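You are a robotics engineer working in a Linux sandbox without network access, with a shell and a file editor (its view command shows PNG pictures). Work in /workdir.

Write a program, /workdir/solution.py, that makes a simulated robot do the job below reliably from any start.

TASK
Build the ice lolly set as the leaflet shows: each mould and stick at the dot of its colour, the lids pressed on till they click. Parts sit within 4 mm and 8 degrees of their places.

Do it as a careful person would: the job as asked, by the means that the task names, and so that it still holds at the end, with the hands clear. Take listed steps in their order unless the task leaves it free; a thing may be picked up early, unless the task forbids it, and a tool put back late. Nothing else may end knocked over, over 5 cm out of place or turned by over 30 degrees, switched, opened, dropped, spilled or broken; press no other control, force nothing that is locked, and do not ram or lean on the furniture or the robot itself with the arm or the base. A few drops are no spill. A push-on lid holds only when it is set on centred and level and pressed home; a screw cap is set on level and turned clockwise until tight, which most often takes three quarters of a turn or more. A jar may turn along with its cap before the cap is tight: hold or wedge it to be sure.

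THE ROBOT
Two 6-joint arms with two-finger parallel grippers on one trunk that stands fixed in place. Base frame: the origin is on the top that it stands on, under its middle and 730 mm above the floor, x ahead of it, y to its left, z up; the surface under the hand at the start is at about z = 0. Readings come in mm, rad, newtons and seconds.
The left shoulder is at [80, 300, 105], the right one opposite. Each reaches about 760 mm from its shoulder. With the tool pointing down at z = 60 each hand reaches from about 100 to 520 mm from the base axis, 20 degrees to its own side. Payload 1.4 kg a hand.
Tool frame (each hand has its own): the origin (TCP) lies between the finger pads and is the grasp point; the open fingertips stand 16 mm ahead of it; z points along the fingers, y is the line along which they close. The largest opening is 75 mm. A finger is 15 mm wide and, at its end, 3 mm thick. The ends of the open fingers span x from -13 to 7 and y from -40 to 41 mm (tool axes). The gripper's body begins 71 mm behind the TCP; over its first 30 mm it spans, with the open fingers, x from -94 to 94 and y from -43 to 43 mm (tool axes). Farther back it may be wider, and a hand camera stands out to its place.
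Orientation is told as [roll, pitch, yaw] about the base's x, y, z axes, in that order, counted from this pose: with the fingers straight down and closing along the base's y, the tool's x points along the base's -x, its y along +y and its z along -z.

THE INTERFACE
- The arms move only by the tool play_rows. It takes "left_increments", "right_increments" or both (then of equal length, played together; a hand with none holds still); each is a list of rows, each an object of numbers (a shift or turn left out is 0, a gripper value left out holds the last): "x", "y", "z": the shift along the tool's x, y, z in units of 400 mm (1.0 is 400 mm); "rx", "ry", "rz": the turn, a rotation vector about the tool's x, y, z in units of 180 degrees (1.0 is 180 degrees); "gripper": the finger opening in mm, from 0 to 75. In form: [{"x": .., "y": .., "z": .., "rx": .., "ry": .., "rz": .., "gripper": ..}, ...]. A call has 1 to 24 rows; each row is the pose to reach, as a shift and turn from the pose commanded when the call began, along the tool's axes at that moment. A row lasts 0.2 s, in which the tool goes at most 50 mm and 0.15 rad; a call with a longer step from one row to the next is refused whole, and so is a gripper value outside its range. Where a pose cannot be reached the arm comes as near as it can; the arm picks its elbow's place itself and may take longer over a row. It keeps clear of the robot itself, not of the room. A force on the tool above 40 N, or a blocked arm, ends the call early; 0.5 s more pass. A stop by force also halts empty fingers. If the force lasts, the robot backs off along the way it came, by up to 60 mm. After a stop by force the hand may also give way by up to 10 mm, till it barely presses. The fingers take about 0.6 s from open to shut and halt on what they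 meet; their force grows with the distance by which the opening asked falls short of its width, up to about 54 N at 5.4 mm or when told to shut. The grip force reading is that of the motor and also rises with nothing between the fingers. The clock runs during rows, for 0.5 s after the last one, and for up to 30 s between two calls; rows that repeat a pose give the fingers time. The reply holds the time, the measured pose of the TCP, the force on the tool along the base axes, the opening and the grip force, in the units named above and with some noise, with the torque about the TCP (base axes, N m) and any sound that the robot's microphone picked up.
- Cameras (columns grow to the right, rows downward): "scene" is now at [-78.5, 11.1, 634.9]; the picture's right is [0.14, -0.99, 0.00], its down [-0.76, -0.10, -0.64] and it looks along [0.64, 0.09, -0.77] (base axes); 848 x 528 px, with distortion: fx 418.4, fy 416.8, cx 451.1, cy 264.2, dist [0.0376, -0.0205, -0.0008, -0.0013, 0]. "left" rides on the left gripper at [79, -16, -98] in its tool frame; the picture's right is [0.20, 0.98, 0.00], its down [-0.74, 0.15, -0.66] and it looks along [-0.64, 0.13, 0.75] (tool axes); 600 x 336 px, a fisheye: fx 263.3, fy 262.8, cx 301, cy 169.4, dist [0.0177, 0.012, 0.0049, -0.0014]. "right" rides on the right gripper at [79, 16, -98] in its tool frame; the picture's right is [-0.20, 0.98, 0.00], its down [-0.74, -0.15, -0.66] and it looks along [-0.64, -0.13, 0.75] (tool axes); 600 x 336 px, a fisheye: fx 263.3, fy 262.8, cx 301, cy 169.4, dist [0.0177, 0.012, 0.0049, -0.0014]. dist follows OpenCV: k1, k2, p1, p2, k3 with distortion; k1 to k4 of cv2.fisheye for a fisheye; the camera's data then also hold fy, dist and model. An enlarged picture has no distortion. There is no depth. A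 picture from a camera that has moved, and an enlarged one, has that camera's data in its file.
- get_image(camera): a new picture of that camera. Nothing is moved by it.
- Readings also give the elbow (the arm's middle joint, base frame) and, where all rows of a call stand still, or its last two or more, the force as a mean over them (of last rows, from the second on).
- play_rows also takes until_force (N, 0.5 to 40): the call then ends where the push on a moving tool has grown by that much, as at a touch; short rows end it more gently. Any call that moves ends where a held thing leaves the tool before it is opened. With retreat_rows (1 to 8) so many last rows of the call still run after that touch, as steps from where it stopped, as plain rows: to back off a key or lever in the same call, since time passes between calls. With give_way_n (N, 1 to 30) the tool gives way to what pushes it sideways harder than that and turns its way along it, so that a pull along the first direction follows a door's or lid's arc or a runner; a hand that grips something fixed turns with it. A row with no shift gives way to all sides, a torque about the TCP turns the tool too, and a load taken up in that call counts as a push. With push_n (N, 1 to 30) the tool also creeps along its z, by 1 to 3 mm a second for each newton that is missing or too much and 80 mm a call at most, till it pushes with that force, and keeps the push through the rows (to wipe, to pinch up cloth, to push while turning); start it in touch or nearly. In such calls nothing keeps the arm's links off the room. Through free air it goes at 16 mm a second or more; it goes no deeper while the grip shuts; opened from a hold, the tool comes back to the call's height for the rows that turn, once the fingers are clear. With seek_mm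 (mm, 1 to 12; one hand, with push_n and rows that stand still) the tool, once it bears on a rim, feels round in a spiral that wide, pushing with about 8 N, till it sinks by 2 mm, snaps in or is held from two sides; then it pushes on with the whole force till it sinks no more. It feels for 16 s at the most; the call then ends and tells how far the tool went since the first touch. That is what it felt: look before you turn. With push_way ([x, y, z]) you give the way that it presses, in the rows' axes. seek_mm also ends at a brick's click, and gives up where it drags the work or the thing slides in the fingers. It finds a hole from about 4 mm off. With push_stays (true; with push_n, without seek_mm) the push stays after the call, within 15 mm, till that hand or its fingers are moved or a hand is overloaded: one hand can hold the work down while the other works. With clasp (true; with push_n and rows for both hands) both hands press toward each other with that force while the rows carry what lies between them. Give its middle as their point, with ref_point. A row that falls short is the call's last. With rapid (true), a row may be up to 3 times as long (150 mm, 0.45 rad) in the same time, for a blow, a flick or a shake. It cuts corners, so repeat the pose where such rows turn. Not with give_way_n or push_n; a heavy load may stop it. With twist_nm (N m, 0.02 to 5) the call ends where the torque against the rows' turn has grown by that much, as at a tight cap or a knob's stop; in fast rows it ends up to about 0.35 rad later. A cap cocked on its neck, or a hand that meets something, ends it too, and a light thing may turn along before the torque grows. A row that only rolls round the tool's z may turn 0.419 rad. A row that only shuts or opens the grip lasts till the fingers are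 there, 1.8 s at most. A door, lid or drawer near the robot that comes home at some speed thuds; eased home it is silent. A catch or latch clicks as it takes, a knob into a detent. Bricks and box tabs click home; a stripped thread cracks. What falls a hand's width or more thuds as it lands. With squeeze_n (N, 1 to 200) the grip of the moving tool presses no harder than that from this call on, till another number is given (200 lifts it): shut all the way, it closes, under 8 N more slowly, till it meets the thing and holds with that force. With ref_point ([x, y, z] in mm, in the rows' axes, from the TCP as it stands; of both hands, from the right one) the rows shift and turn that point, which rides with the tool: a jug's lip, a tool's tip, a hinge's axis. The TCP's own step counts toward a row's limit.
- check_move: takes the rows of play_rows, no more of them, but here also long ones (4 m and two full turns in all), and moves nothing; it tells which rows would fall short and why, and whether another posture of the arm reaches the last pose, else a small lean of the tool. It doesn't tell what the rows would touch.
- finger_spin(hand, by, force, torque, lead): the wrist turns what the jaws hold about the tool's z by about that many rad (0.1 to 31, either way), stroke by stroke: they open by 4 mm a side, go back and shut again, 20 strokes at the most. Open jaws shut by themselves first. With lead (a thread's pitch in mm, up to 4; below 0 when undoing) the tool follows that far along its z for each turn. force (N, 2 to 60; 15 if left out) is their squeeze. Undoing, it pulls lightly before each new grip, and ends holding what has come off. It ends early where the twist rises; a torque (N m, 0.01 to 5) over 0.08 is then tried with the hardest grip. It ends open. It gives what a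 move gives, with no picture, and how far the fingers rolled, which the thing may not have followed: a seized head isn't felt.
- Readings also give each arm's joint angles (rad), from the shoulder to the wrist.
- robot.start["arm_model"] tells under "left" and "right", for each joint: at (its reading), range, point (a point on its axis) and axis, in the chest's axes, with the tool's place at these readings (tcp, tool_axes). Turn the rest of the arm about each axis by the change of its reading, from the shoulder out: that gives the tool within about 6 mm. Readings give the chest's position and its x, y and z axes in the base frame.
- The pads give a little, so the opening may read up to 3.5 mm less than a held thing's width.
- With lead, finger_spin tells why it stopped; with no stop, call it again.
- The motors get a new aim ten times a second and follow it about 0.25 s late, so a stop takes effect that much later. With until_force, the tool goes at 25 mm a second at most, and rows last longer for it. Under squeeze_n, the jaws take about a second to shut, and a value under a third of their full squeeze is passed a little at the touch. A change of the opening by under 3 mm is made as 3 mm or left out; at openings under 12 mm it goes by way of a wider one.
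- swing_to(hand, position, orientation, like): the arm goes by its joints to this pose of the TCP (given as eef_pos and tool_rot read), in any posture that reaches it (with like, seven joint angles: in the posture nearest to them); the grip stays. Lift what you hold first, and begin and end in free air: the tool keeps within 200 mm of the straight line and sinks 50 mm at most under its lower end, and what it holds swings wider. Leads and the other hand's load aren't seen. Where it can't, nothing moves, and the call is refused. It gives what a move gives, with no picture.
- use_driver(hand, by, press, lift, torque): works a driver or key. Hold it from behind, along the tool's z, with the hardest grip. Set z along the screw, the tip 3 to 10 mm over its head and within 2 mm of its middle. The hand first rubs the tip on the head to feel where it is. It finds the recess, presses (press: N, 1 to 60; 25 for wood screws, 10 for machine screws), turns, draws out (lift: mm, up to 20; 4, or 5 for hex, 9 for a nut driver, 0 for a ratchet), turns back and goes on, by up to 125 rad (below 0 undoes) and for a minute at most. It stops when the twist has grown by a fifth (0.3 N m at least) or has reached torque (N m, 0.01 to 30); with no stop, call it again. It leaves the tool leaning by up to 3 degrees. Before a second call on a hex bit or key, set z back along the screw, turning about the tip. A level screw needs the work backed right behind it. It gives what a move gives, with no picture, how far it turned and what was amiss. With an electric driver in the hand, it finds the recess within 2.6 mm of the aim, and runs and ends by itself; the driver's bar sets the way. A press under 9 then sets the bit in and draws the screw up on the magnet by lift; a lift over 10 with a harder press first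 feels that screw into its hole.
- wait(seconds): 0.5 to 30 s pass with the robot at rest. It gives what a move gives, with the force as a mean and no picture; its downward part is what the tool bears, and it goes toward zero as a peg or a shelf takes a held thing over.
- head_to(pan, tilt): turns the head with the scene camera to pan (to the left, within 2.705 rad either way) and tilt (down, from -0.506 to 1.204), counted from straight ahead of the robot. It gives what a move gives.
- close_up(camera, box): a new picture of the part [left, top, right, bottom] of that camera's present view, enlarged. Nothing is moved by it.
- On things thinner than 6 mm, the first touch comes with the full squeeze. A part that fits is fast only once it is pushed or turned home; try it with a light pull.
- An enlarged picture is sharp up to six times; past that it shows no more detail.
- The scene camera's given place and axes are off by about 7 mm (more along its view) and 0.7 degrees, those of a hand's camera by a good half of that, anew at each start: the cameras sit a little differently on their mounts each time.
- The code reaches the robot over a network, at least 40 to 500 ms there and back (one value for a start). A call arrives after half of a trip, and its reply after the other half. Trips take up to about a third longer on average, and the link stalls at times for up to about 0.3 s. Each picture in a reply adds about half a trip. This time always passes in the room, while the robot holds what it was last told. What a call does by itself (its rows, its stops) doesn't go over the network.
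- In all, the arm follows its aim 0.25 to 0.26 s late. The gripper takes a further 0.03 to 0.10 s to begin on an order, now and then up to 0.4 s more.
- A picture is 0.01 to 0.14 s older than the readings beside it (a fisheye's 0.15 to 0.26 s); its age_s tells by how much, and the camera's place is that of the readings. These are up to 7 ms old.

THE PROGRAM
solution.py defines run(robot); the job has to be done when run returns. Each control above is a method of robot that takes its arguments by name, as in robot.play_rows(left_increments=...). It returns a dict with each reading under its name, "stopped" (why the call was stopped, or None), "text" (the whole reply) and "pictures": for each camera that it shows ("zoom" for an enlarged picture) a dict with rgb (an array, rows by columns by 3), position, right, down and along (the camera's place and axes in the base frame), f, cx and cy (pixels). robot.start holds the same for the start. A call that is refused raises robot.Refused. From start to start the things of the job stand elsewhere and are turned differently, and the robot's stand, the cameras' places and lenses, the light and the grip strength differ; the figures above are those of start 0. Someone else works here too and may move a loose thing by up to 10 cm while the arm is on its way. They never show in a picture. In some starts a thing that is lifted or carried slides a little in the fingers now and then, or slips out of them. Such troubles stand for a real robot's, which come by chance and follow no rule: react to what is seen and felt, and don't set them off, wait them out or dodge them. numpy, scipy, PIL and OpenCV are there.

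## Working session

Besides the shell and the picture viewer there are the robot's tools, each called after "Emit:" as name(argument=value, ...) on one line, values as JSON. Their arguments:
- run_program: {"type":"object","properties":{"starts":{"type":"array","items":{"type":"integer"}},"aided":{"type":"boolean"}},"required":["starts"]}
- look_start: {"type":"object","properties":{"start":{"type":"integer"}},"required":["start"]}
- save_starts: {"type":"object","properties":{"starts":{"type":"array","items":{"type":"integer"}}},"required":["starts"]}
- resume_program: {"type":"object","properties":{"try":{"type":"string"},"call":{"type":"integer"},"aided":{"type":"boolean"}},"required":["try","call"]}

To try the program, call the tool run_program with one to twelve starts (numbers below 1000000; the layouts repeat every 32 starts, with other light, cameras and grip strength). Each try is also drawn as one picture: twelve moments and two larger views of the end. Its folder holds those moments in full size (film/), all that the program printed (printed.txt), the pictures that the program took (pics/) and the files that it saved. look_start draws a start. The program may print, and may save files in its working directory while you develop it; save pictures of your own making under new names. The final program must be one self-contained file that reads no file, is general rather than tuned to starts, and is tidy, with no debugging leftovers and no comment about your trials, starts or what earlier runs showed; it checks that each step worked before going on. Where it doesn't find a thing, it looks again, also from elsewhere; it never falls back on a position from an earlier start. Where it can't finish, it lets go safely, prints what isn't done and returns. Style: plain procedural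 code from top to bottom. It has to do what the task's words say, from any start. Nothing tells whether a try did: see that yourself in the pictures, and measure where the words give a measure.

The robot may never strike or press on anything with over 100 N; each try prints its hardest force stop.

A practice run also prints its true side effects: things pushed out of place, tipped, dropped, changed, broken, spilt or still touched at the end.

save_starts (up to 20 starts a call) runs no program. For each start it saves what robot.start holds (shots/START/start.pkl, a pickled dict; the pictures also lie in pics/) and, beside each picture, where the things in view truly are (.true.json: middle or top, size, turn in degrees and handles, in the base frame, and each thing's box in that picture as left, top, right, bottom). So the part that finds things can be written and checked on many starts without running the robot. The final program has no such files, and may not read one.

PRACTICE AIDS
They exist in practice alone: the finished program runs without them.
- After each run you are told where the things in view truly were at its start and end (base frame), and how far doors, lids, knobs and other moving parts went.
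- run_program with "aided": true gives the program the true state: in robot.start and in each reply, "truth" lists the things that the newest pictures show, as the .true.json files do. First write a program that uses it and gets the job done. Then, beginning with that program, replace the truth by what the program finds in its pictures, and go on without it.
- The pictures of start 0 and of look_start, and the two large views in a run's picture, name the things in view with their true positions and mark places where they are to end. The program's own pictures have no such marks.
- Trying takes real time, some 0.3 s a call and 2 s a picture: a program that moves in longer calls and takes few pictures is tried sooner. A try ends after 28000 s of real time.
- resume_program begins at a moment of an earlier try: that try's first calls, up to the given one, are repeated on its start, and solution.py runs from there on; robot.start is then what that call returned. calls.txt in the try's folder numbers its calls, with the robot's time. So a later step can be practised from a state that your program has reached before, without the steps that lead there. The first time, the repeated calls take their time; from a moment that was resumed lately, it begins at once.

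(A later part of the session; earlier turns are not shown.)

```bash
cd /workdir; wc -l src/*.py; ls runs | tail -12; cat src/p7*.py
```

```text
    97 src/p1_geometry.py
   196 src/p2_shapes.py
   167 src/p3_arm.py
   259 src/p4_vision.py
   386 src/p5_survey.py
   268 src/p6_motion.py
   215 src/p7_plan.py
   516 src/p8_work.py
  2104 total
043_start71
043_start75
044_start69
044_start71
044_start76
044_start77
044_start78
044_start79
044_start80
044_start81
044_start82
044_start83
# ---------------------------------------------------------------- planning

STANDOFF, SPARE = 45, 12      # how far off the fingers wait, and how much wider than a part they open
# A grip: the tool's pose in the part's axes and the width that it holds; the same as the fingers come to the part.
GRIP = [("tool", float, (4, 4)), ("width", float), ("coming", float, (4, 4)), ("opening", float), ("cost", float)]


def seated(job, kind, x=None):
    return [item for item in job.parts if item.kind == kind and item.seat is not None and x in (None, item.seat)]


def hosts_of(job, kind, x):
    return seated(job, KINDS[kind].host, x if kind in ("lid", "stick") else None)


def drawn_pose(job, kind, x):
    """Where the leaflet shows a part of this kind, x along the base."""
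    return job.base.T @ pose((x, 0, KINDS[kind].level))


def seat_pose(job, kind, x):
    """As drawn, but over the mouth of what takes the part, which has some play of its own."""
    shifts = []
    for host in hosts_of(job, kind, x):
        mouth = Z * host.shape.half[2] * (1 if host.kind == "deck" else 2)
        shifts.append(carry(host.T, mouth) - carry(drawn_pose(job, host.kind, host.seat), mouth))
    return pose(np.mean(shifts or [np.zeros(3)], 0) * (1, 1, 0)) @ drawn_pose(job, kind, x)


def grips_of(job, kind, count=2000, skew=0.0):
    """Ways to hold a part, drawn by lot. Where the fingers come askew, it turns into line as they shut."""
    grips, holds = np.recarray(count, GRIP), KINDS[kind].holds
    rank = job.random.integers(len(holds), size=count)
    places, lines, grips.width = (np.array(column, float)[rank] for column in zip(*holds))
    y = lines * job.random.choice((-1, 1), (count, 1))
    z = unit(np.cross(y, np.where(np.abs(y[:, 2:]) < 0.9, Z, X)))
    frames = np.tile(UPRIGHT, (count, 1, 1))
    frames[:, :3] = np.stack([np.cross(y, z), y, z, places], 2)
    pitch, short = job.random.uniform((-np.pi, 2), (np.pi, 13), (count, 2)).T
    roll, yaw = job.random.uniform(-skew, skew, (2, count)) * job.random.integers(2, size=(2, count))
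    tools, askew = spin(Y, pitch) @ slide(X, 2) @ slide(Z, -short), np.hypot(roll, yaw)
    grips.tool, grips.coming = frames @ tools, frames @ spin(Z, yaw) @ spin(X, roll) @ tools
    grips.opening = np.minimum(grips.width / np.cos(askew) + 20 * np.tan(askew) + SPARE, 75)
    grips.cost = 0.6 * rank / len(holds) + 0.02 * short + 0.15 * np.maximum(short - 10, 0) + (askew / (13 * DEG)) ** 2
    return grips


def gap_cost(gaps):
    return np.where(gaps > 0.5, 2 * np.exp(-np.maximum(gaps, 0) / 5), np.inf)


def above(arm, T, height, straight=0):
    """The tool this far over T. Higher than straight, it leans outward as far as the wrist needs."""
    T = raised(T, height)
    for _ in range(4 if height > straight else 0):
        q = link_angles(arm, T) - arm.zero
        lean = 0.7 * np.clip(q[..., 3] - JOINT_HIGH[3] + 0.1, 0, 0.1)
        T[..., :3, :3] = (spin(Z, q[..., 0]) @ spin(Y, -lean) @ spin(Z, -q[..., 0]) @ T)[..., :3, :3]
    return T


def awkwardness(arm, tools, openings, depth, things, item=None, margin=0):
    """For each pose, how tight it is for the joints and among things to come down to it, the last depth mm straight."""
    costs = np.full(len(tools), np.inf)
    things = things + [thing("upper arm", T=link_poses(PARKED, hand)[1]) for hand in SIDE if hand != arm.hand]
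    reached = np.flatnonzero((joint_room(link_angles(arm, tools) - arm.zero) > 0.04) & (tools[:, 2, 2] < 0))
    for some in np.array_split(reached, len(reached) // 400 + 1):
        ways = link_angles(arm, np.stack([above(arm, tools[some], height, depth)
                                          for height in sorted({0, 14, 30, STANDOFF, depth})], 1))
        room, stretch = room_at(ways - arm.zero).min(1), np.maximum(1.1 - ways[..., 2].min(1), 0)
        costs[some] = np.where(room > 0.04 + 0.01 * margin, 0.08 / np.maximum(room, 0.04), np.inf)
        costs[some] += 0.3 * ways[:, 0, 4] ** 2 + 5 * stretch ** 2
        for heights in (slice(1), slice(1, None)):
            ways, some = ways[np.isfinite(costs[some])], some[np.isfinite(costs[some])]
            balls = arm_balls(arm, ways[:, heights], openings[some, None])
            gaps = clearance(balls, things, 25).min(1)
            if item is not None:
                gaps = np.minimum(gaps, 4 * clearance(balls, [item], 9).min(1) - 2)
            costs[some] += gap_cost(gaps - margin) / balls.shape[1]
    return costs


def lift_for(job, item):
    """How far the item has to go straight up to be free."""
    others = [other for other in everything(job) if other is not item and other.kind != "leaflet"]
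    free = [height for height in (8, 18, 42) if clearance(balls_of(thing(item.kind, T=raised(item.T, height))), others) > 2]
    return min(free, default=KINDS[item.kind].depth + 12)


def best_few(costs, count):
    order = np.argsort(costs)[:count]
    return order[np.isfinite(costs[order])]


def picks_for(job, arm, item, grips):
    """Those of the grips with which the arm can pick the item up, the easiest first."""
    tools, stretch = item.T @ grips.coming, norm(middle_of(item)[:2] - (60, 300 * SIDE[arm.hand])) / 560
    grips.cost += awkwardness(arm, tools, grips.opening, lift_for(job, item), obstacles(job, item), item)
    grips.cost += stretch ** 4 + 0.5 * (1 + tools[:, 2, 2]) + job.random.uniform(0, 0.5, len(grips)) * job.failures
    return grips[best_few(grips.cost, 1000)]


def seat_costs(job, arm, item, x, grips, margin=1.5):
    """For each grip, the cost of seating the part with it, and the pose of the part that is best for that."""
    goals = seat_pose(job, item.kind, x) @ KINDS[item.kind].same
    costs = np.array([awkwardness(arm, goal @ grips.tool, grips.width + 9, KINDS[item.kind].depth + 20,
                                  obstacles(job, item), thing(item.kind, T=goal), margin) for goal in goals])
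    # With the fingers too steep or too flat, the wrist gives way under a push.
    tilts = np.arccos(np.clip(-(goals[:, None] @ grips.tool)[..., 2, 2], -1, 1))
    costs += (6 if item.kind == "lid" else 1) * (tilts - 15 * DEG) ** 2
    return costs.min(0), goals[costs.argmin(0)]


def meeting(job, item, giver, taker, given, taken):
    """The cost and the part's pose for passing it in mid air from one grip to another."""
    count = 3000
    poses = (spin(Z, job.random.uniform(-np.pi, np.pi, count)) @ spin(Y, np.arccos(job.random.uniform(-1, 1, count)))
             @ spin(Z, job.random.uniform(-np.pi, np.pi, count)))
    poses[:, :3, 3] = job.random.uniform((280, -60, 190), (420, 60, 300), (count, 3)) - poses[:, :3, :3] @ item.shape.middle
    ways = [link_angles(arm, poses[:, None] @ grip.tool @ slide(Z, [0, -STANDOFF]))
            for arm, grip in ((giver, given), (taker, taken))]
    room = np.minimum(room_at(ways[0]), room_at(ways[1])).min(1)
    costs = np.where(room > 0.1, 0.15 / np.maximum(room, 0.1) + poses[:, 2, 3] / 400, np.inf)
    for k in np.argsort(costs)[:10]:
        if np.isfinite(costs[k]):
            balls = [arm_balls(arm, way[k], 60) for arm, way in zip((giver, taker), ways)]
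            apart = [clearance(one[0], arm_parts(arm, arm.fix @ link_poses(way[k, 0], arm.hand), 60)[3:])
                     for one, arm, way in zip(balls, (taker, giver), ways[::-1])]
            if min(apart + [clearance(one, obstacles(job, item)).min() for one in balls]) > 30:
                return costs[k], poses[k]
    return np.inf, None


def plan_passing(job, item, x, giver, firsts):
    """Plans for passing the item from one of these grips to the other hand, which seats it."""
    taker, seconds, pairs = other_arm(job, giver), grips_of(job, item.kind), []
    seconds.cost += seat_costs(job, taker, item, x, seconds)[0]
    seconds = seconds[best_few(seconds.cost, 100)]
    balls = [balls_of(part) for part in hand_parts(taker, seconds.tool, seconds.opening)]
    for first in firsts:
        hand = hand_parts(giver, first.tool, first.width + SPARE)
        gaps = np.minimum(clearance(np.concatenate(balls, -2), hand), clearance(balls[2], hand) - 15)
        costs = first.cost + seconds.cost + 2 * gap_cost((gaps - 3) / 2)
        pairs += [(costs[k], first, seconds[k]) for k in best_few(costs, 2)]
    plans = []
    for cost, first, second in sorted(pairs, key=lambda pair: pair[0])[:40]:
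        more, T = meeting(job, item, giver, taker, first, second)
        if T is not None:
            plans.append(Record(cost=cost + more, item=item, x=x, arm=giver, grip=first, meeting=T, second=second))
        if len(plans) == 4:
            break
    return plans


def cheapest(plans):
    return min(plans, key=lambda plan: plan.cost, default=Record(cost=np.inf))


def plan_for(job, item, x, thorough):
    """The cheapest way to bring the item to its seat: by one hand or, if thorough, also by both or by way of the table."""
    plans = []
    for count, skew in [(2000, 0), (40000, 24 * DEG)][:1 + thorough]:
        for arm in job.arms.values():
            picks = picks_for(job, arm, item, grips_of(job, item.kind, count, skew * (not in_holder(item))))
            costs = picks.cost + seat_costs(job, arm, item, x, picks)[0]
            options = [(costs[k], picks[k], x) for k in best_few(costs, 1)]
            if thorough and len(picks):
                options.append((picks[0].cost + 6.5 + 3 * item.shifts, picks[0], None))
                plans += plan_passing(job, item, x, arm, picks[:100])
            plans += [Record(cost=cost, item=item, x=goal, arm=arm, grip=grip, meeting=None) for cost, grip, goal in options]
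        if cheapest(plans).cost < 6:
            break
    return cheapest(plans)


def plan_dragging(job, item, count=10000):
    """Plans for drawing the item over the table, under the shut fingers, to where it is easy to pick up."""
    yaw, tilt, swing, way, far = job.random.uniform((-np.pi, -0.9, -0.6, -np.pi, 30), (np.pi, 0.9, 0.6, np.pi, 120), (count, 5)).T
    tools = spin(Z, yaw) @ spin(Y, tilt) @ spin(X, swing) @ FINGERS_DOWN
    tips = placed(tools, np.c_[square(16, 10, 6, (2, 0)), np.zeros(4)])[..., :3]
    tools[:, :3, 3] = np.r_[middle_of(item)[:2], corners_of(item)[:, 2].max()] - tips[np.arange(count), tips[..., 2].argmin(1)]
    shifts = np.array([spin(Z, way) @ slide(X, share * far) @ spin(Z, -way) for share in (0, 0.25, 0.5, 0.75, 1)])
    things, lying, plans = obstacles(job, item), item.T, []
    free = clearance(placed(raised(shifts @ lying, 4), item.shape.balls), things)
    for arm in job.arms.values():
        costs, ends = np.where(free[1:].min(0) > min(free[0, 0], 2), -far / 100, np.inf), shifts[-1] @ lying
        for shift in shifts[::2]:
            some = np.isfinite(costs)
            costs[some] += awkwardness(arm, shift[some] @ tools[some], np.zeros(some.sum()), 8, things) / 3
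        for k in [k for k in best_few(costs, 40) if allowed(job, arm, raised(tools[k], -15))][:10]:
            item.T = ends[k]
            after = min(picks_for(job, one, item, grips_of(job, item.kind)).cost.min(initial=8) for one in job.arms.values())
            plans.append(Record(cost=7 + (costs[k] + after) / 2, item=item, arm=arm, touch=inv(lying) @ tools[k],
                                shift=shifts[-1, k]))
        item.T = lying
    return plans


def choose(job, seats):
    """The plan for the first of the seats that is easy to fill, else for the easiest."""
    wanted = [(item, x) for kind, colour, x in seats for item in loose_parts(job) if (item.kind, item.colour) == (kind, colour)]
    plans = []
    for thorough in (False, True):
        for item, x in wanted:
            plans.append(plan_for(job, item, x, thorough))
            if cheapest(plans).cost < (7 if thorough else 4):
                return cheapest(plans)
    if wanted and cheapest(plans).cost > 10:
        park_both(job)
        plans += plan_dragging(job, wanted[job.failures % len(wanted)][0])
    if cheapest(plans).cost == np.inf:
        raise Stuck(f"no {seats[0][0]} can be taken hold of")
    return cheapest(plans)
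```

```bash
cd /workdir; cat src/p2*.py
```

```text
# ---------------------------------------------------------------- shapes

def oblong(z, width, length, radius=0.0, at=(0, 0), steps=3):
    """A level ring of points: a rectangle with rounded corners."""
    points = []
    for k, (sx, sy) in enumerate([(1, 1), (-1, 1), (-1, -1), (1, -1)]):
        for a in (k + np.arange(steps + 1) / max(steps, 1)) * np.pi / 2:
            points.append([at[0] + sx * (width / 2 - radius) + radius * np.cos(a),
                           at[1] + sy * (length / 2 - radius) + radius * np.sin(a), z])
    return np.array(points)


def square(z, width, length, at=(0, 0)):
    return oblong(z, width, length, 0, at, 0)


def circle(z, diameter, at=(0, 0), count=24):
    a = np.arange(count) * 2 * np.pi / count
    return np.stack([at[0] + diameter / 2 * np.cos(a), at[1] + diameter / 2 * np.sin(a), np.full(count, z)], 1)


def loft(rings, first=-Z, last=Z, caps=(True, True)):
    """A skin over rings, as edges (both ends, normals to the left and right) and triangles.

    first and last are the normals of the faces that adjoin the first and the last ring.
    """
    here = np.array(rings, float)
    onward = np.roll(here, -1, 1)
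    count = here.shape[1]
    sides = unit(np.cross(onward[1:] - here[:-1], here[1:] - onward[:-1]))
    normals = np.concatenate([np.tile(first, (1, count, 1)), sides, np.tile(last, (1, count, 1))])
    edges = [np.stack([here, onward, normals[1:], normals[:-1]], 2),
             np.stack([here[:-1], here[1:], np.roll(sides, 1, 1), sides], 2)]
    faces = [np.stack([here[:-1], onward[:-1], onward[1:]], 2), np.stack([here[:-1], onward[1:], here[1:]], 2)]
    for capped, ring in zip(caps, (here[0][::-1], here[-1])):
        if capped:
            faces.append(np.stack([np.tile(ring[0], (count - 2, 1)), ring[1:-1], ring[2:]], 1))
    return np.concatenate([e.reshape(-1, 4, 3) for e in edges]), np.concatenate([f.reshape(-1, 3, 3) for f in faces])


def boss(rings):
    """A hollow wall that stands on a level face."""
    return loft(rings, first=Z, caps=(False, False))


def block(low, high, width, length, x=0, y=0):
    return loft([square(low, width, length, (x, y)), square(high, width, length, (x, y))])


def filling(box):
    """A block that hides what lies behind it, but has no edges to look for."""
    edges, faces = block(*box)
    return edges[:0], faces


def balls_in(middle, half):
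    """Balls (x, y, z, radius) that fill a box."""
    radius = half.min()
    counts = np.ceil(2 * (half - radius) / max(1.6 * radius, 9)).astype(int) + 1
    grid = np.meshgrid(*[np.linspace(radius - h, h - radius, min(n, 24)) for h, n in zip(half, counts)])
    return np.c_[np.stack(grid, -1).reshape(-1, 3) + middle, np.full(grid[0].size, max(radius, 1.3 * radius - 3.6))]


def shape(boxes, solids=None, trims=()):
    """Boxes (low, high, width, length, x, y) to keep clear of, and the skins that pictures show.

    The solids make the silhouette; the trims add detail to them.
    """
    solids = solids or [filling(box) for box in boxes]
    boxes = np.array([(tuple(box) + (0, 0))[:6] for box in boxes], float)
    middles, halves = np.c_[boxes[:, 4:], boxes[:, :2].mean(1)], np.c_[boxes[:, 2:4], boxes[:, 1] - boxes[:, 0]] / 2
    edges, faces = (np.concatenate(column) for column in zip(*solids, *trims))
    lumps = [np.unique(skin[1].reshape(-1, 3), axis=0) for skin in solids]
    low, high = (middles - halves).min(0), (middles + halves).max(0)
    return Record(edges=edges, faces=faces, lumps=lumps, corners=np.concatenate(lumps), middle=(low + high) / 2,
                  half=(high - low) / 2, radius=norm(high - low) / 2, box_middles=middles, box_halves=halves,
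                  balls=np.concatenate([balls_in(*box) for box in zip(middles, halves)]))


SEATS = [-100, -60, -20, 20, 60]     # along the base: the five moulds' rims, with the dots before them
SOCKETS = [-132, 132]
FILLER_SEAT = 102
DOT_ROW, PLATE, SHOULDER = -33, 12, 50
TRAY, RAILS, HOLDER_PITCH = 9, 21, 54


def base_shape():
    arc = np.linspace(0.05, np.pi / 2, 4)
    edge = [(2.8 * (1 - np.cos(a)), 2.8 * np.sin(a)) for a in arc]
    edge += [(PLATE - z, r) for z, r in edge[::-1]]
    rim = [(PLATE, 25.7, 42.1, 3.6), (18, 25.7, 42.1, 3.6), (18, 23.5, 39.8, 2), (16, 19.6, 36, 0.5),
           (PLATE, 19.6, 36, 0.5)]
    socket = [(PLATE, 16.7, 64.7, 4.5), (26, 16.7, 64.7, 4.5), (26, 11.5, 59.5, 1.5), (24.5, 8.55, 56.55, 0.3),
              (PLATE, 8.55, 56.55, 0.3)]
    return shape([(0, PLATE, 296, 90), (PLATE, 18, 186, 42, -20, 0)] + [(PLATE, 26, 17, 65, x, 0) for x in SOCKETS],
                 [loft([oblong(z, 290.4 + 2 * r, 84.4 + 2 * r, r) for z, r in edge])],
                 [boss([oblong(*ring, (x, 0), 2) for ring in profile])
                  for profile, places in ((rim, SEATS), (socket, SOCKETS)) for x in places])


def deck_shape():
    holes = sorted([(x, 23.4, 41.5) for x in SEATS] + [(x, 9.5, 25.4) for x in SOCKETS] + [(FILLER_SEAT, 17.2, 17.2)])
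    ends = [-143] + [x + side * width / 2 for x, width, _ in holes for side in (-1, 1)] + [143]
    boxes = [(0, 6, b - a, 56, (a + b) / 2, 0) for a, b in zip(ends[::2], ends[1::2])]
    boxes += [(0, 6, width, 28 - length / 2, x, side * (14 + length / 4))
              for x, width, length in holes for side in (-1, 1)]
    walls = [loft([square(z, width, length, (x, 0)) for z in (6, 0)], Z, -Z, (False, False))
             for x, width, length in holes]
    return shape(boxes, trims=walls + [loft([square(z, 286, 56) for z in (0, 6)], caps=(False, False))])


def rounded(*rings):
    return loft([oblong(*ring) for ring in rings])


def turned(*rings):
    return loft([circle(*ring) for ring in rings])


SHAPES = {
    "base": base_shape(),
    "deck": deck_shape(),
    "frame": shape([(0, SHOULDER, 8, 56), (SHOULDER, 68, 8, 24)],
                   [block(0, SHOULDER, 8, 56),
                    loft([square(SHOULDER, 8, 24), square(65, 8, 24), square(68, 4.2, 20.2)], Z, caps=(False, True))]),
    "mould": shape([(0, 20, 19, 36), (20, 75, 22, 40)],
                   [rounded((0, 16, 33, 4), (44, 22, 40, 4.7), (75, 22, 40, 4.7), (75, 17.5, 35.5, 2.8),
                            (40, 17.5, 35.5, 2.8))]),
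    "lid": shape([(0, 6, 17, 35), (6, 15, 28, 48)],
                 [rounded((6, 28, 48, 5), (15, 28, 48, 5), (15, 8, 16, 0.3), (13, 4.6, 12.6, 0.2), (6.5, 4.6, 12.6, 0.2)),
                  rounded((5.5, 4.6, 12.6, 0.2), (0, 4.6, 12.6, 0.2), (0, 15, 33, 2), (2, 17, 35, 2.5), (6, 17, 35, 2.5))]),
    "stick": shape([(0, 60, 4, 12), (60, 98, 10, 24)],
                   [rounded((0, 2, 6, 0.9), (5, 3.9, 12, 1.1), (60, 3.9, 12, 1.1)),
                    rounded((60, 10, 22, 3), (67, 10, 24, 3), (90, 10, 24, 3), (98, 8, 18, 3))]),
    "filler": shape([(0, 34, 16, 16), (34, 46, 28, 28), (46, 64, 38, 24), (46, 64, 24, 38)],
                    [turned((0, 12.4), (12, 16), (34, 16)),
                     turned((34, 24), (52, 38), (64, 38), (64, 34), (52, 34), (38, 20))]),
    "dot": shape([(0, 0.1, 12, 12)], [loft([circle(0, 12, count=12)])]),
    # The tray of the sticks and moulds, from the middle stick's foot, and that of the deck, from the deck's.
    "stick tray": shape([(-TRAY, 0, 270, 220, 0, -5)]
                        + [(0, 35, 11.5, 19.5, HOLDER_PITCH * k, 0) for k in range(-2, 3)]
                        + [(0, 12, 27, 44, HOLDER_PITCH * k, 74) for k in range(-2, 3)],
                        [rounded(*[(z, *size, (HOLDER_PITCH * k, y), 2) for z in (0, height)]) for k in range(-2, 3)
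                         for size, y, height in (((11, 19, 3), 0, 35.5), ((27, 44, 4), 74, 12))]),
    "deck tray": shape([(-21, -12, 270, 180, 0, -50), (-12, 0, 10, 66, -76, 0), (-12, 0, 10, 66, 76, 0),
                        (-12, -2, 14.5, 64, 30, -96), (-12, -2, 14.5, 64, 95, -96), (-12, 15, 27, 27, -66, -97)]),
    "leaflet": shape([(0, 303, 80, 424, 40, 0)], [block(0, 300, 2, 420, 1, 0)]),
    "wall": shape([(0, 1500, 200, 3000, 100, 0)]),
    "table": shape([(-100, 0, 3000, 3000)]),
    "trunk": shape([(0, 30, 110, 110), (0, 800, 70, 70, -20, 0), (0, 150, 100, 100, 60, 300), (0, 150, 100, 100, 60, -300)]),
}


def thing(kind, colour=None, T=None):
    return Record(kind=kind, colour=colour, shape=SHAPES[kind], T=T, sunk=-1, seat=None, shifts=0, match=0, seen=0, support=0)


def middle_of(item):
    return carry(item.T, item.shape.middle)


def corners_of(item):
    return carry(item.T, item.shape.corners)


# For each kind of part, in the leaflet's order: the ways it can rest and which of them are steady, the
# turns that leave it looking the same, the level of its foot in the stand, how deep it goes into its
# seat and into a holder, the kind that it is set into, and where it can be held (place, line of the
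# fingers, width), the best first.
UPRIGHT, HALF_TURN, UPSIDE_DOWN = np.eye(4), spin(Z, np.pi), spin(Y, np.pi)
ON_FACE, ON_EDGE = spin(Y, np.pi / 2), spin(X, np.pi / 2)
KINDS = {
    "frame": Record(rests=[UPRIGHT, ON_FACE, ON_EDGE], steady=[0, 1], same=[UPRIGHT, HALF_TURN],
                    level=PLATE, depth=14, sunk=10, host=None,
                    holds=[((0, 0, 58), Y, 24), ((0, 0, 57), X, 8), ((0, 0, 42), Y, 56), ((0, 0, 42), X, 8),
                           ((0, 0, 14), Y, 56), ((0, 0, 14), X, 8)]),
    "deck": Record(rests=[UPRIGHT, ON_EDGE], steady=[0], same=[UPRIGHT, pose((0, 0, 6), X * np.pi)],
                   level=PLATE + SHOULDER, depth=18, sunk=-1, host="frame",
                   holds=[((0, 0, 3), X, 16.6), ((0, 0, 3), Y, 56), ((-50, 0, 3), Y, 56), ((50, 0, 3), Y, 56)]),
    "mould": Record(rests=[UPRIGHT, spin(Y, 87 * DEG), spin(X, 86 * DEG), UPSIDE_DOWN], steady=[0, 1, 2, 3],
                    same=[UPRIGHT, HALF_TURN], level=PLATE, depth=56, sunk=12, host="deck",
                    holds=[((0, 0, z), line, min(width, foot + z / 7)) for z in (68, 57, 46, 35, 24, 13)
                           for line, width, foot in ((Y, 40, 33), (X, 22, 16))]),
    "lid": Record(rests=[UPRIGHT, UPSIDE_DOWN, ON_FACE], steady=[0, 1], same=[UPRIGHT, HALF_TURN],
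                  level=81, depth=6, sunk=-1, host="mould",
                  holds=[((0, 0, 10.5), Y, 48), ((0, 0, 10.5), X, 28), ((0, 0, 7.5), Z, 15)]),
    "stick": Record(rests=[UPRIGHT, spin(Y, 87.5 * DEG), spin(X, 85 * DEG)], steady=[1], same=[UPRIGHT, HALF_TURN],
                    level=36, depth=60, sunk=38, host="lid",
                    holds=[((0, 0, 81), Y, 24), ((0, 0, 81), X, 10), ((0, 0, 42), Y, 12), ((0, 0, 42), X, 4)]),
    "filler": Record(rests=[UPRIGHT, spin(Y, 77 * DEG), UPSIDE_DOWN], steady=[1, 2],
                     same=list(spin(Z, np.arange(18) * 20 * DEG)), level=34, depth=34, sunk=-1, host="deck",
                     holds=[((0, 0, z), spin(Z, a)[:3, 0], width) for z, width in ((58, 38), (23, 16))
                            for a in np.arange(6) * 30 * DEG]),
}
```

```bash
cd /workdir; cat src/p8*.py
```

```text
# ---------------------------------------------------------------- handling parts

def stand_of(job):
    return [job.base] + [item for item in job.parts if item.seat is not None]


def play_of(item, shift=1.5, rise=0.5, tilt=1.5, yaw=2.0):
    return freedom([item], upright_frame(item), spread(shift, rise, tilt, yaw))


def slip_of(arm, share=1.0):
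    """How the held part may have moved: mostly along the pads, and turning between them."""
    return freedom([arm.held], arm.T, share * np.array([3, 0.8, 3, 1.5 * DEG, 5 * DEG, 1.5 * DEG]))


def look(job, arm, points, targets, freedoms, rough=()):
    """Fits the targets to close views from the hand and from the head, and puts the hand's pose right."""
    views = [close_view(job, camera, points) for camera in (arm.hand, "scene")]
    riders = [views[0]] + ([] if arm.held is None else [arm.held])
    doubt = spread(1 + norm(arm.T[:2, 3] - job.base.T[:2, 3]) / 120, 1.2, 0.3, 0.3)
    fit(views, targets, freedoms + [freedom(riders, arm.T, doubt), freedom(views[1:], arm.T, spread(0.5, 0.5, 0.02, 0.02))],
        everything(job), (3, 2, 1.2, 0.7, 0.4, 0.3), rough)
    T = views[0].T @ inv(arm.mount)
    arm.fix, arm.T = T @ inv(arm.T) @ arm.fix, T
    if arm.held is not None:
        arm.grasp = inv(T) @ arm.held.T
    return views


def plain_to_see(item):
    return item.match > 0.55 and item.support > 0.45 * item.seen and item.seen > 0.8 * item.shape.radius


def around(item, margin):
    return corners_of(item) + margin * unit(corners_of(item) - middle_of(item))


def try_poses(job, views, item, poses, play):
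    """While the item does not fit the views well, fits it from each of these poses, and keeps the best."""
    best = item.support, item.match, item.seen, item.T
    for rough in ((), (9, 6, 4)):
        for T in poses:
            if best[1] < 0.78:
                item.T = T
                fit(views, [item], [play()], everything(job), (3, 2, 2, 1.2, 0.7, 0.4, 0.3), rough)
                best = max(best, (item.support, item.match, item.seen, item.T), key=lambda trial: trial[0])
    item.support, item.match, item.seen, item.T = best


def see_held(job, arm, *others):
    """Finds how the part lies in the fingers, also where it has slid or lies in one of the other ways; says whether it could."""
    item, expected = arm.held, arm.grasp
    views = look(job, arm, around(item, 12), [item], [slip_of(arm)])
    slips = [(0, 0, turn) for turn in (0, 18, -18, 45, -45)] + [(8, 0, 0), (-8, 0, 0), (0, 8, 0), (0, -8, 0)]
    grasps = [*others] + [pose((x, 0, z), Y * turn * DEG) @ expected for x, z, turn in slips]
    try_poses(job, views, item, arm.T @ grasps, lambda: slip_of(arm, 3))
    arm.grasp = inv(arm.T) @ item.T if plain_to_see(item) else expected
    item.T = arm.T @ arm.grasp
    return plain_to_see(item)


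def take_hold(job, arm, item, grip):
    """Shuts the fingers on the item, which comes into line with them, and checks that they hold it."""
    set_fingers(job, arm, 0, 45)
    if not max(grip.width - 5, 1) < arm.opening < grip.opening - SPARE + 3:
        set_fingers(job, arm, grip.opening)
        raise Stuck(f"the fingers missed the {item.colour} {item.kind}")
    off = offset(arm.T, item.T @ grip.coming @ inv(arm.T)) * (1, 0, 1, 0, 1, 0)
    arm.held, arm.width, arm.grasp, item.sunk = item, grip.width, pose(off[:3], off[3:]) @ inv(grip.tool), -1


def present_grip(arm):
    return np.rec.array([(inv(arm.grasp), arm.width, inv(arm.grasp), arm.width + SPARE, 0)], GRIP)


def let_go(job, arm):
    set_fingers(job, arm, arm.width + 9)
    arm.held = None


def come_to(job, arm, item, tool, opening):
    """Takes the hand to just over a pose in the item's axes, after a close look at the item."""
    expected = item.T
    travel(job, arm, link_angles(arm, above(arm, item.T @ tool, STANDOFF)), opening)
    settle(job, arm, above(arm, item.T @ tool, STANDOFF - 8), 3, 2)
    loose = 0.1 if in_holder(item) else 1
    views = look(job, arm, around(item, 12), [item], [play_of(item, 4, 0.5, 2 * loose, 4 * loose)], (5,))
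    try_poses(job, views, item, [expected], lambda: play_of(item, 12, 3, 10 * loose, 12 * loose))
    check_side(views, item, everything(job))
    if not plain_to_see(item):
        forget(job, item)
        if job.failures % 2:
            survey(job, arm.hand)
        raise Stuck(f"the {item.colour} {item.kind} is not where it was")
    if not alike_poses(item.kind, item.T, expected, 9, 12 * DEG):
        raise Stuck(f"the {item.colour} {item.kind} has moved")
    settle(job, arm, above(arm, item.T @ tool, 24), 1.5, 3)


def leave(job, arm, item, T):
    """Takes the hand off the item, and sees whether it lies at T."""
    reach(job, arm, above(arm, arm.T, STANDOFF))
    item.T, item.shifts = T, item.shifts + 1
    put_at_rest(job, item)
    look(job, arm, around(item, 25), [item], [play_of(item, 4, 0.5, 2, 4)])
    if not plain_to_see(item):
        forget(job, item)


def drag(job, arm, item, touch, shift):
    come_to(job, arm, item, touch, 0)
    T = item.T @ touch
    settle(job, arm, raised(T, 5), 1.2, 3)
    reach(job, arm, raised(T, -2), 3)
    press(job, arm, 3)
    reach(job, arm, arm.T, force=3)
    reach(job, arm, shift @ T, 4, force=3)
    leave(job, arm, item, shift @ item.T)


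def pick(job, arm, item, grip):
    come_to(job, arm, item, grip.coming, grip.opening)
    lying, lift, may_jam = item.T, lift_for(job, item) + 4, in_holder(item)
    if norm(settle(job, arm, lying @ grip.coming, 1.1, 4)) > 5:
        raise Stuck(f"something is in the way of the {item.colour} {item.kind}")
    take_hold(job, arm, item, grip)
    T = pose(np.clip((lying - arm.T @ arm.grasp)[:3, 3], -2, 2)) @ arm.T
    reach(job, arm, above(arm, T, max(lift, STANDOFF), lift), 7)
    check_hold(arm)
    see_held(job, arm, inv(grip.coming) @ grip.tool @ arm.grasp)
    if may_jam and item.match < 0.72 and not find_stick_tray(job):
        settle(job, arm, T, 1.5, 2)
        let_go(job, arm)
        leave(job, arm, item, lying)
        raise Stuck(f"the {item.colour} stick jams in its holder and lifts the tray")


def hand_over(job, plan):
    """The other hand takes the part, which is held up for it."""
    item, giver, taker, grip = plan.item, plan.arm, other_arm(job, plan.arm), plan.second
    travel(job, giver, link_angles(giver, plan.meeting @ inv(giver.grasp)))
    see_held(job, giver)
    travel(job, taker, link_angles(taker, item.T @ grip.tool @ slide(Z, -STANDOFF)), grip.opening)
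    look(job, taker, around(item, 12), [item], [play_of(item, 2, 2, 2, 2)], (4,))
    giver.grasp = inv(giver.T) @ item.T
    check_hold(giver)
    if not plain_to_see(item):
        raise Stuck(f"the {taker.hand} camera does not make out the {item.colour} {item.kind}")
    settle(job, taker, item.T @ grip.tool @ slide(Z, -22), 1.5, 3)
    if norm(settle(job, taker, item.T @ grip.tool, 0.8, 3)) > 4:
        raise Stuck("the hands are in each other's way")
    take_hold(job, taker, item, grip)
    let_go(job, giver)
    reach(job, giver, giver.T @ slide(Z, -STANDOFF))
    check_hold(taker)
    park(job, giver)
    see_held(job, taker)


def find_stand(job):
    """Finds the base anew, with all that stands on it; says whether it has moved."""
    stand, before = stand_of(job), job.base.T
    T = base_by_dots(job, wide_view(job, "scene"))
    if T is not None and gap_between(T, before)[0] > 4:
        for item in stand:
            item.T = T @ inv(before) @ item.T
    view = close_view(job, "scene", around(job.base, 25))
    dots = dots_on(job.base, job.dots)
    marks = dots + [job.base] + seated(job, "deck")
    fit([view], marks, [freedom(stand + dots, job.base.T, spread(8, 0.01, 0.002, 3))], everything(job),
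        (4, 3, 2, 1.2, 0.7, 0.4, 0.3))
    if sum(plain_to_see(mark) * (1 if mark.kind == "dot" else 3) for mark in marks) < 3:
        raise Stuck("the stand is not to be seen")
    return norm(corners_of(job.base) - carry(before, job.base.shape.corners), axis=1).max() > 2


def aim(job, arm, x, afresh=False):
    """Looks at the held part together with its seat and all that stands near. Gives the tool's pose for the part to be home.

    From close by the part hides its seat, which is then taken to be much where it was seen before.
    """
    item, hosts = arm.held, hosts_of(job, arm.held.kind, x)
    marks = [mark for kind in KINDS for mark in seated(job, kind) if abs(mark.seat - x) < 45 or "deck" in (kind, item.kind)]
    for mark in marks if afresh else ():
        if mark.kind != "deck":
            mark.T = nearest_pose(mark, seat_pose(job, mark.kind, mark.seat))
    sway = np.array([1.3, 0.7, 0.2, 0.7 * DEG, 1 * DEG, 0.8 * DEG]) * (1 if afresh else 0.35)
    freedoms = [slip_of(arm, 0.5), freedom(stand_of(job), job.base.T, spread(1, 0.02, 0.01, 0.3))]
    freedoms += [freedom([mark], mark.T @ pose(mark.shape.middle), sway) for mark in marks]
    mouth = carry(drawn_pose(job, item.kind, x), square(KINDS[item.kind].depth - 12, 70, 70))
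    look(job, arm, np.vstack([around(item, 6), mouth]), [item, job.base] + marks, freedoms)
    if afresh and any(host.match < 0.35 and host.seen > host.shape.radius for host in hosts):
        raise Stuck(f"the seat of the {item.colour} {item.kind} is not as it was")
    if not plain_to_see(item) and not see_held(job, arm):
        raise Stuck(f"the {item.colour} {item.kind} does not show in the fingers")
    return nearest_pose(item, seat_pose(job, item.kind, x)) @ inv(arm.grasp)


def press(job, arm, force):
    """Pushes straight down with about this force, and eases off again."""
    bent = np.clip(arm.q + yielding(arm, arm.angles, force), JOINT_LOW, JOINT_HIGH)
    play(job, arm, list(between(arm, [arm.command, bent], 7)[1:]))
    play(job, arm, list(between(arm, [arm.command, arm.q], 15)[1:]))


def height_over(arm, home):
    """How far the held part still has to go down."""
    return (arm.T @ arm.grasp - home @ arm.grasp)[2, 3]


def press_on(job, arm, home):
    """Presses the lid harder and harder till it clicks, unless it stands on the mould's rim."""
    clicks = job.clicks
    reach(job, arm, raised(home, -1), 3)
    for force in (8, 22, 31, 40):
        if job.clicks == clicks and (force < 10 or height_over(arm, home) < 4):
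            press(job, arm, force)
    return job.clicks > clicks


def slide_in(job, arm, home, depth):
    """Lowers the part in stages, with a light push wherever it sticks."""
    for height in sorted({max(depth - 14, 0), 8 * (depth > 30), 0}, reverse=True):
        settle(job, arm, raised(home, height - 1.5), 1.2, 2)
        for force in (4, 8, 13):
            if height_over(arm, home) > (height + 3 if height else 1) and (force < 10 or height_over(arm, home) < depth - 3):
                press(job, arm, force)
        if height_over(arm, home) > height + 3:
            return False
    return True


def insert(job, arm, x):
    """Lines the part up over its seat and lowers it in. Says whether it went home; if not, it is lifted again."""
    depth = KINDS[arm.held.kind].depth
    home = aim(job, arm, x, afresh=True)
    settle(job, arm, raised(home, depth + 14), 2, 2)
    for _ in range(3):
        settle(job, arm, raised(home, depth + 5), 1.2, 3)
        before, home = home, aim(job, arm, x)
        if norm((home @ arm.grasp - before @ arm.grasp)[:3, 3] * (1, 1, 0.5)) < 1.8:
            break
    settle(job, arm, raised(home, depth + 2), 0.6 if depth < 30 else 0.9, 7)
    done = press_on(job, arm, home) if arm.held.kind == "lid" else slide_in(job, arm, home, depth)
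    if not done:
        reach(job, arm, raised(home, depth + 20), 7)
    return done


def in_place(job, item, x):
    T = drawn_pose(job, item.kind, x)
    level = abs(middle_of(item)[2] - carry(T, item.shape.middle)[2]) < 2
    return plain_to_see(item) and level and alike_poses(item.kind, item.T, T, 3.2, (12 if item.kind == "filler" else 6) * DEG)


def place(job, arm, x):
    item = arm.held
    for _ in range(3):
        costs, goals = seat_costs(job, arm, item, x, present_grip(arm), -2)
        if not np.isfinite(costs[0]):
            raise Stuck(f"the {item.colour} {item.kind} lies badly in the fingers")
        travel(job, arm, link_angles(arm, raised(goals[0] @ inv(arm.grasp), KINDS[item.kind].depth + 20)))
        if not find_stand(job):
            break
    if not any(insert(job, arm, x) for _ in range(3)):
        raise Stuck(f"the {item.colour} {item.kind} does not go in")
    let_go(job, arm)
    item.seat = x
    reach(job, arm, above(arm, arm.T, STANDOFF))
    item.T = nearest_pose(item, seat_pose(job, item.kind, x))
    marks = [item] + (hosts_of(job, item.kind, x) or [job.base])
    views = look(job, arm, around(item, 25), marks, [play_of(item, 2, 2, 3, 3)])
    if item.kind != "lid" and not in_place(job, item, x):
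        item.seat = None
        try_poses(job, views, item, [raised(item.T, height) for height in (0, 8)], lambda: play_of(item, 8, 8, 10, 10))
        if not plain_to_see(item):
            forget(job, item)
        raise Stuck(f"the {item.colour} {item.kind} is not in its place")


def free_spot(job, arm, x):
    """A pose in which the held part can be let go on the table, and from which it is easy to bring to its seat."""
    item, kind, count = arm.held, KINDS[arm.held.kind], 2500
    things, held_at = obstacles(job, item), item.T
    for ways, drop in ((kind.steady, 0), (kind.steady, 6), ([0], 0), (kind.steady, 15), (range(len(kind.rests)), 30)):
        rests = np.array([resting(item.kind, None, kind.rests[k] @ same, 0, np.zeros(3)).T for k in ways for same in kind.same])
        poses = spin(Z, job.random.uniform(-np.pi, np.pi, count)) @ rests[job.random.integers(len(rests), size=count)]
        poses[:, :2, 3] += job.random.uniform((130, -450), (520, 450), (count, 2))
        free = clearance(balls_of(thing(item.kind, T=poses)), [other for other in things if other.kind != "table"], 70)
        poses, free = raised(poses[free > 15], drop), free[free > 15]
        costs = awkwardness(arm, poses @ inv(arm.grasp), np.full(len(poses), arm.width + 9), 8, things) - free / 30
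        trials = []
        for k in best_few(costs + (poses[:, 2, 2] < 0.9), 12):
            item.T = raised(poses[k], -drop)
            trials.append((costs[k] + min(plan_for(job, item, x, False).cost, 7), k))
        item.T = held_at
        if trials:
            return poses[min(trials)[1]]
    raise Stuck(f"there is no room to put the {item.colour} {item.kind} down")


def put_down(job, arm):
    """Sets the held part on a free spot of the table."""
    item, T = arm.held, free_spot(job, arm, seat_for(job, arm.held))
    travel(job, arm, link_angles(arm, above(arm, T @ inv(arm.grasp), STANDOFF)))
    settle(job, arm, raised(T @ inv(arm.grasp), 6), 1.5, 3)
    settle(job, arm, raised(T @ inv(arm.grasp), -2), 1, 3)
    let_go(job, arm)
    leave(job, arm, item, T)


# ---------------------------------------------------------------- the job

AHEAD, ASIDE = (0, 0.9), [(0.7, 0.95), (-0.7, 0.95), (0, 1.2)]      # the head's pan and tilt


def empty_seats(job):
    """The seats that are still empty in the first unfinished step, each as kind, colour and place along the base."""
    row = list(zip(job.dots, SEATS))[::-1]
    steps = {"frame": [("blue", x) for x in SOCKETS], "deck": [("blue", 0)], "mould": row,
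             "lid": [("white", x) for _, x in row], "stick": row, "filler": [("pink", FILLER_SEAT)]}
    for kind, seats in steps.items():
        empty = [(kind, colour, x) for colour, x in seats if not seated(job, kind, x)]
        if empty:
            return empty
    return []


def seat_for(job, item):
    return next(x for _, colour, x in empty_seats(job) if colour == item.colour)


def back_off(job, arm):
    """Where the hand is close to something, takes it up or back, whichever leaves it more room."""
    things = obstacles(job, arm.held) + parts_now(other_arm(job, arm))
    poses = [arm.T, above(arm, arm.T, 35), arm.T @ pose(-Z * 35)]
    gaps = clearance(arm_balls(arm, link_angles(arm, np.array(poses)), arm.opening, arm.held is not None), things)
    if gaps[0] < 8:
        reach(job, arm, poses[1] if gaps[1] > min(gaps[2], 4) else poses[2])


def clear_hands(job):
    """After a step that failed: backs the hands off and parks the empty ones. Gives the arm that holds a part, if any."""
    take_in(job, job.robot.wait(seconds=1))
    for arm in sorted(job.arms.values(), key=lambda arm: arm.held is not None):
        if lost_hold(arm):
            forget(job, arm.held)
            arm.held = None
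        back_off(job, arm)
        if arm.held is None:
            park(job, arm)
    return next((arm for arm in job.arms.values() if arm.held is not None), None)


def go_on_with(job, arm):
    """Tries again to seat the held part, first as it is and then with the other hand. Failing that, puts it down."""
    item, x = arm.held, seat_for(job, arm.held)
    see_held(job, arm)
    if job.failures < 3 and np.isfinite(seat_costs(job, arm, item, x, present_grip(arm), -2)[0][0]):
        return place(job, arm, x)
    plan = cheapest(plan_passing(job, item, x, arm, present_grip(arm)))
    if job.failures > 4 or plan.cost == np.inf:
        return put_down(job, arm)
    hand_over(job, plan)
    place(job, other_arm(job, arm), x)


def all_found(job):
    return not any(missing(job, colour) for colour in WANTED)


def look_round(job, ways):
    """Looks for the parts that are not known with the head, ahead first and then these other ways."""
    survey(job, "scene")
    if ways and not all_found(job):
        for pan, tilt in ways:
            if not all_found(job):
                turn_head(job, pan, tilt)
                survey(job, "scene")
        turn_head(job, *AHEAD)
        wide_view(job, "scene")


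def look_from_above(job, colour, kind):
    """Looks for a part with the hands' cameras, over the stand and over each patch of the table."""
    for spot in [middle_of(job.base)[:2]] + [(x, side * y) for y in (170, 420) for x in (240, 460) for side in (1, -1)]:
        arm = job.arms["left" if spot[1] > 0 else "right"]
        for angles in viewpoints(job, arm, square(20, 200, 200, spot), 2):
            if kind in missing(job, colour):
                travel(job, arm, angles)
                take_in(job, job.robot.wait(seconds=0.5))
                survey(job, arm.hand)
        park(job, arm)


def find_in_seats(job):
    """A part that is missing may have dropped into its seat. A lid there has yet to be pressed on."""
    for kind, colour, x in empty_seats(job):
        if kind in missing(job, colour):
            item = thing(kind, colour, seat_pose(job, kind, x))
            view = close_view(job, "scene", around(item, 25))
            fit([view], [item], [play_of(item, 2, 2, 3, 3)], everything(job), (3, 2, 1.2, 0.7, 0.4, 0.3))
            if plain_to_see(item):
                job.parts.append(item)


def take_stock(job):
    """Makes sure that the loose parts lie where they are thought to, and looks for those that don't."""
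    forget_the_gone(job)
    if not all_found(job):
        park_both(job)
        find_stand(job)
        find_in_seats(job)
        look_round(job, ASIDE if job.failures else [])
    find_stick_tray(job)
    for kind, colour, x in empty_seats(job):
        if job.failures > 1 and kind in missing(job, colour):
            look_from_above(job, colour, kind)
        for item in loose_parts(job):
            if (item.kind, item.colour) == (kind, colour) and kind != "lid" and in_place(job, item, x):
                item.seat = x


def turn_head(job, pan, tilt):
    take_in(job, job.robot.head_to(pan=pan, tilt=tilt))


def prepare(job):
    """Finds the base, the room and the parts, and calibrates both arms."""
    turn_head(job, *AHEAD)
    for arm in job.arms.values():
        play(job, arm, [PARKED])
    for pan, tilt in [AHEAD] + ASIDE:
        turn_head(job, pan, tilt)
        if find_base(job):
            break
    else:
        raise Stuck("the base is not to be seen")
    turn_head(job, *AHEAD)
    view = wide_view(job, "scene")
    find_room(job, view)
    look_round(job, ASIDE)
    find_trays(job, view)
    for arm in job.arms.values():
        for _ in range(3):
            seen, moved = calibrate(job, arm), find_stand(job)
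            if seen and not moved:
                break
        else:
            raise Stuck(f"the {arm.hand} camera does not make out the base")


def fill_a_seat(job):
    plan = choose(job, empty_seats(job))
    arm = plan.arm
    park(job, other_arm(job, arm))
    if hasattr(plan, "shift"):
        return drag(job, arm, plan.item, plan.touch, plan.shift)
    pick(job, arm, plan.item, plan.grip)
    if plan.meeting is not None:
        hand_over(job, plan)
        arm = other_arm(job, arm)
    if plan.x is None:
        put_down(job, arm)
    else:
        place(job, arm, plan.x)


def build(job):
    for _ in range(70):
        try:
            holder = clear_hands(job) if job.failures else None
            if holder is not None:
                go_on_with(job, holder)
            else:
                take_stock(job)
                if not empty_seats(job):
                    return
                fill_a_seat(job)
            job.failures = 0
        except Stuck as why:
            job.failures += 1
            if job.failures > 7:
                raise
            print("Trying again:", why)


def finish(job):
    """Takes the hands clear, and tells what is not done."""
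    if job.base is not None:
        for _ in range(3):
            try:
                holder = clear_hands(job)
                if holder is not None:
                    put_down(job, holder)
                    park(job, holder)
                break
            except Stuck as why:
                print("The hands are not yet clear:", why)
    left = [f"{item.colour} {item.kind}" for item in loose_parts(job)]
    left += [f"{colour} {kind} (not found)" for colour in WANTED for kind in missing(job, colour)]
    print("Not in place: " + ", ".join(left) if left else "The set is built.")


def run(robot):
    job = Record(robot=robot, arms={hand: new_arm(robot.start, hand) for hand in SIDE}, white={}, lenses={},
                 scene_mount=np.eye(4), room=[thing("table", T=UPRIGHT), thing("trunk", T=UPRIGHT)], fixtures=[],
                 parts=[], base=None, dots=None, clicks=0, failures=0, random=np.random.default_rng(0))
    try:
        prepare(job)
        build(job)
    except Stuck as why:
        print("Giving up:", why)
    finish(job)
```

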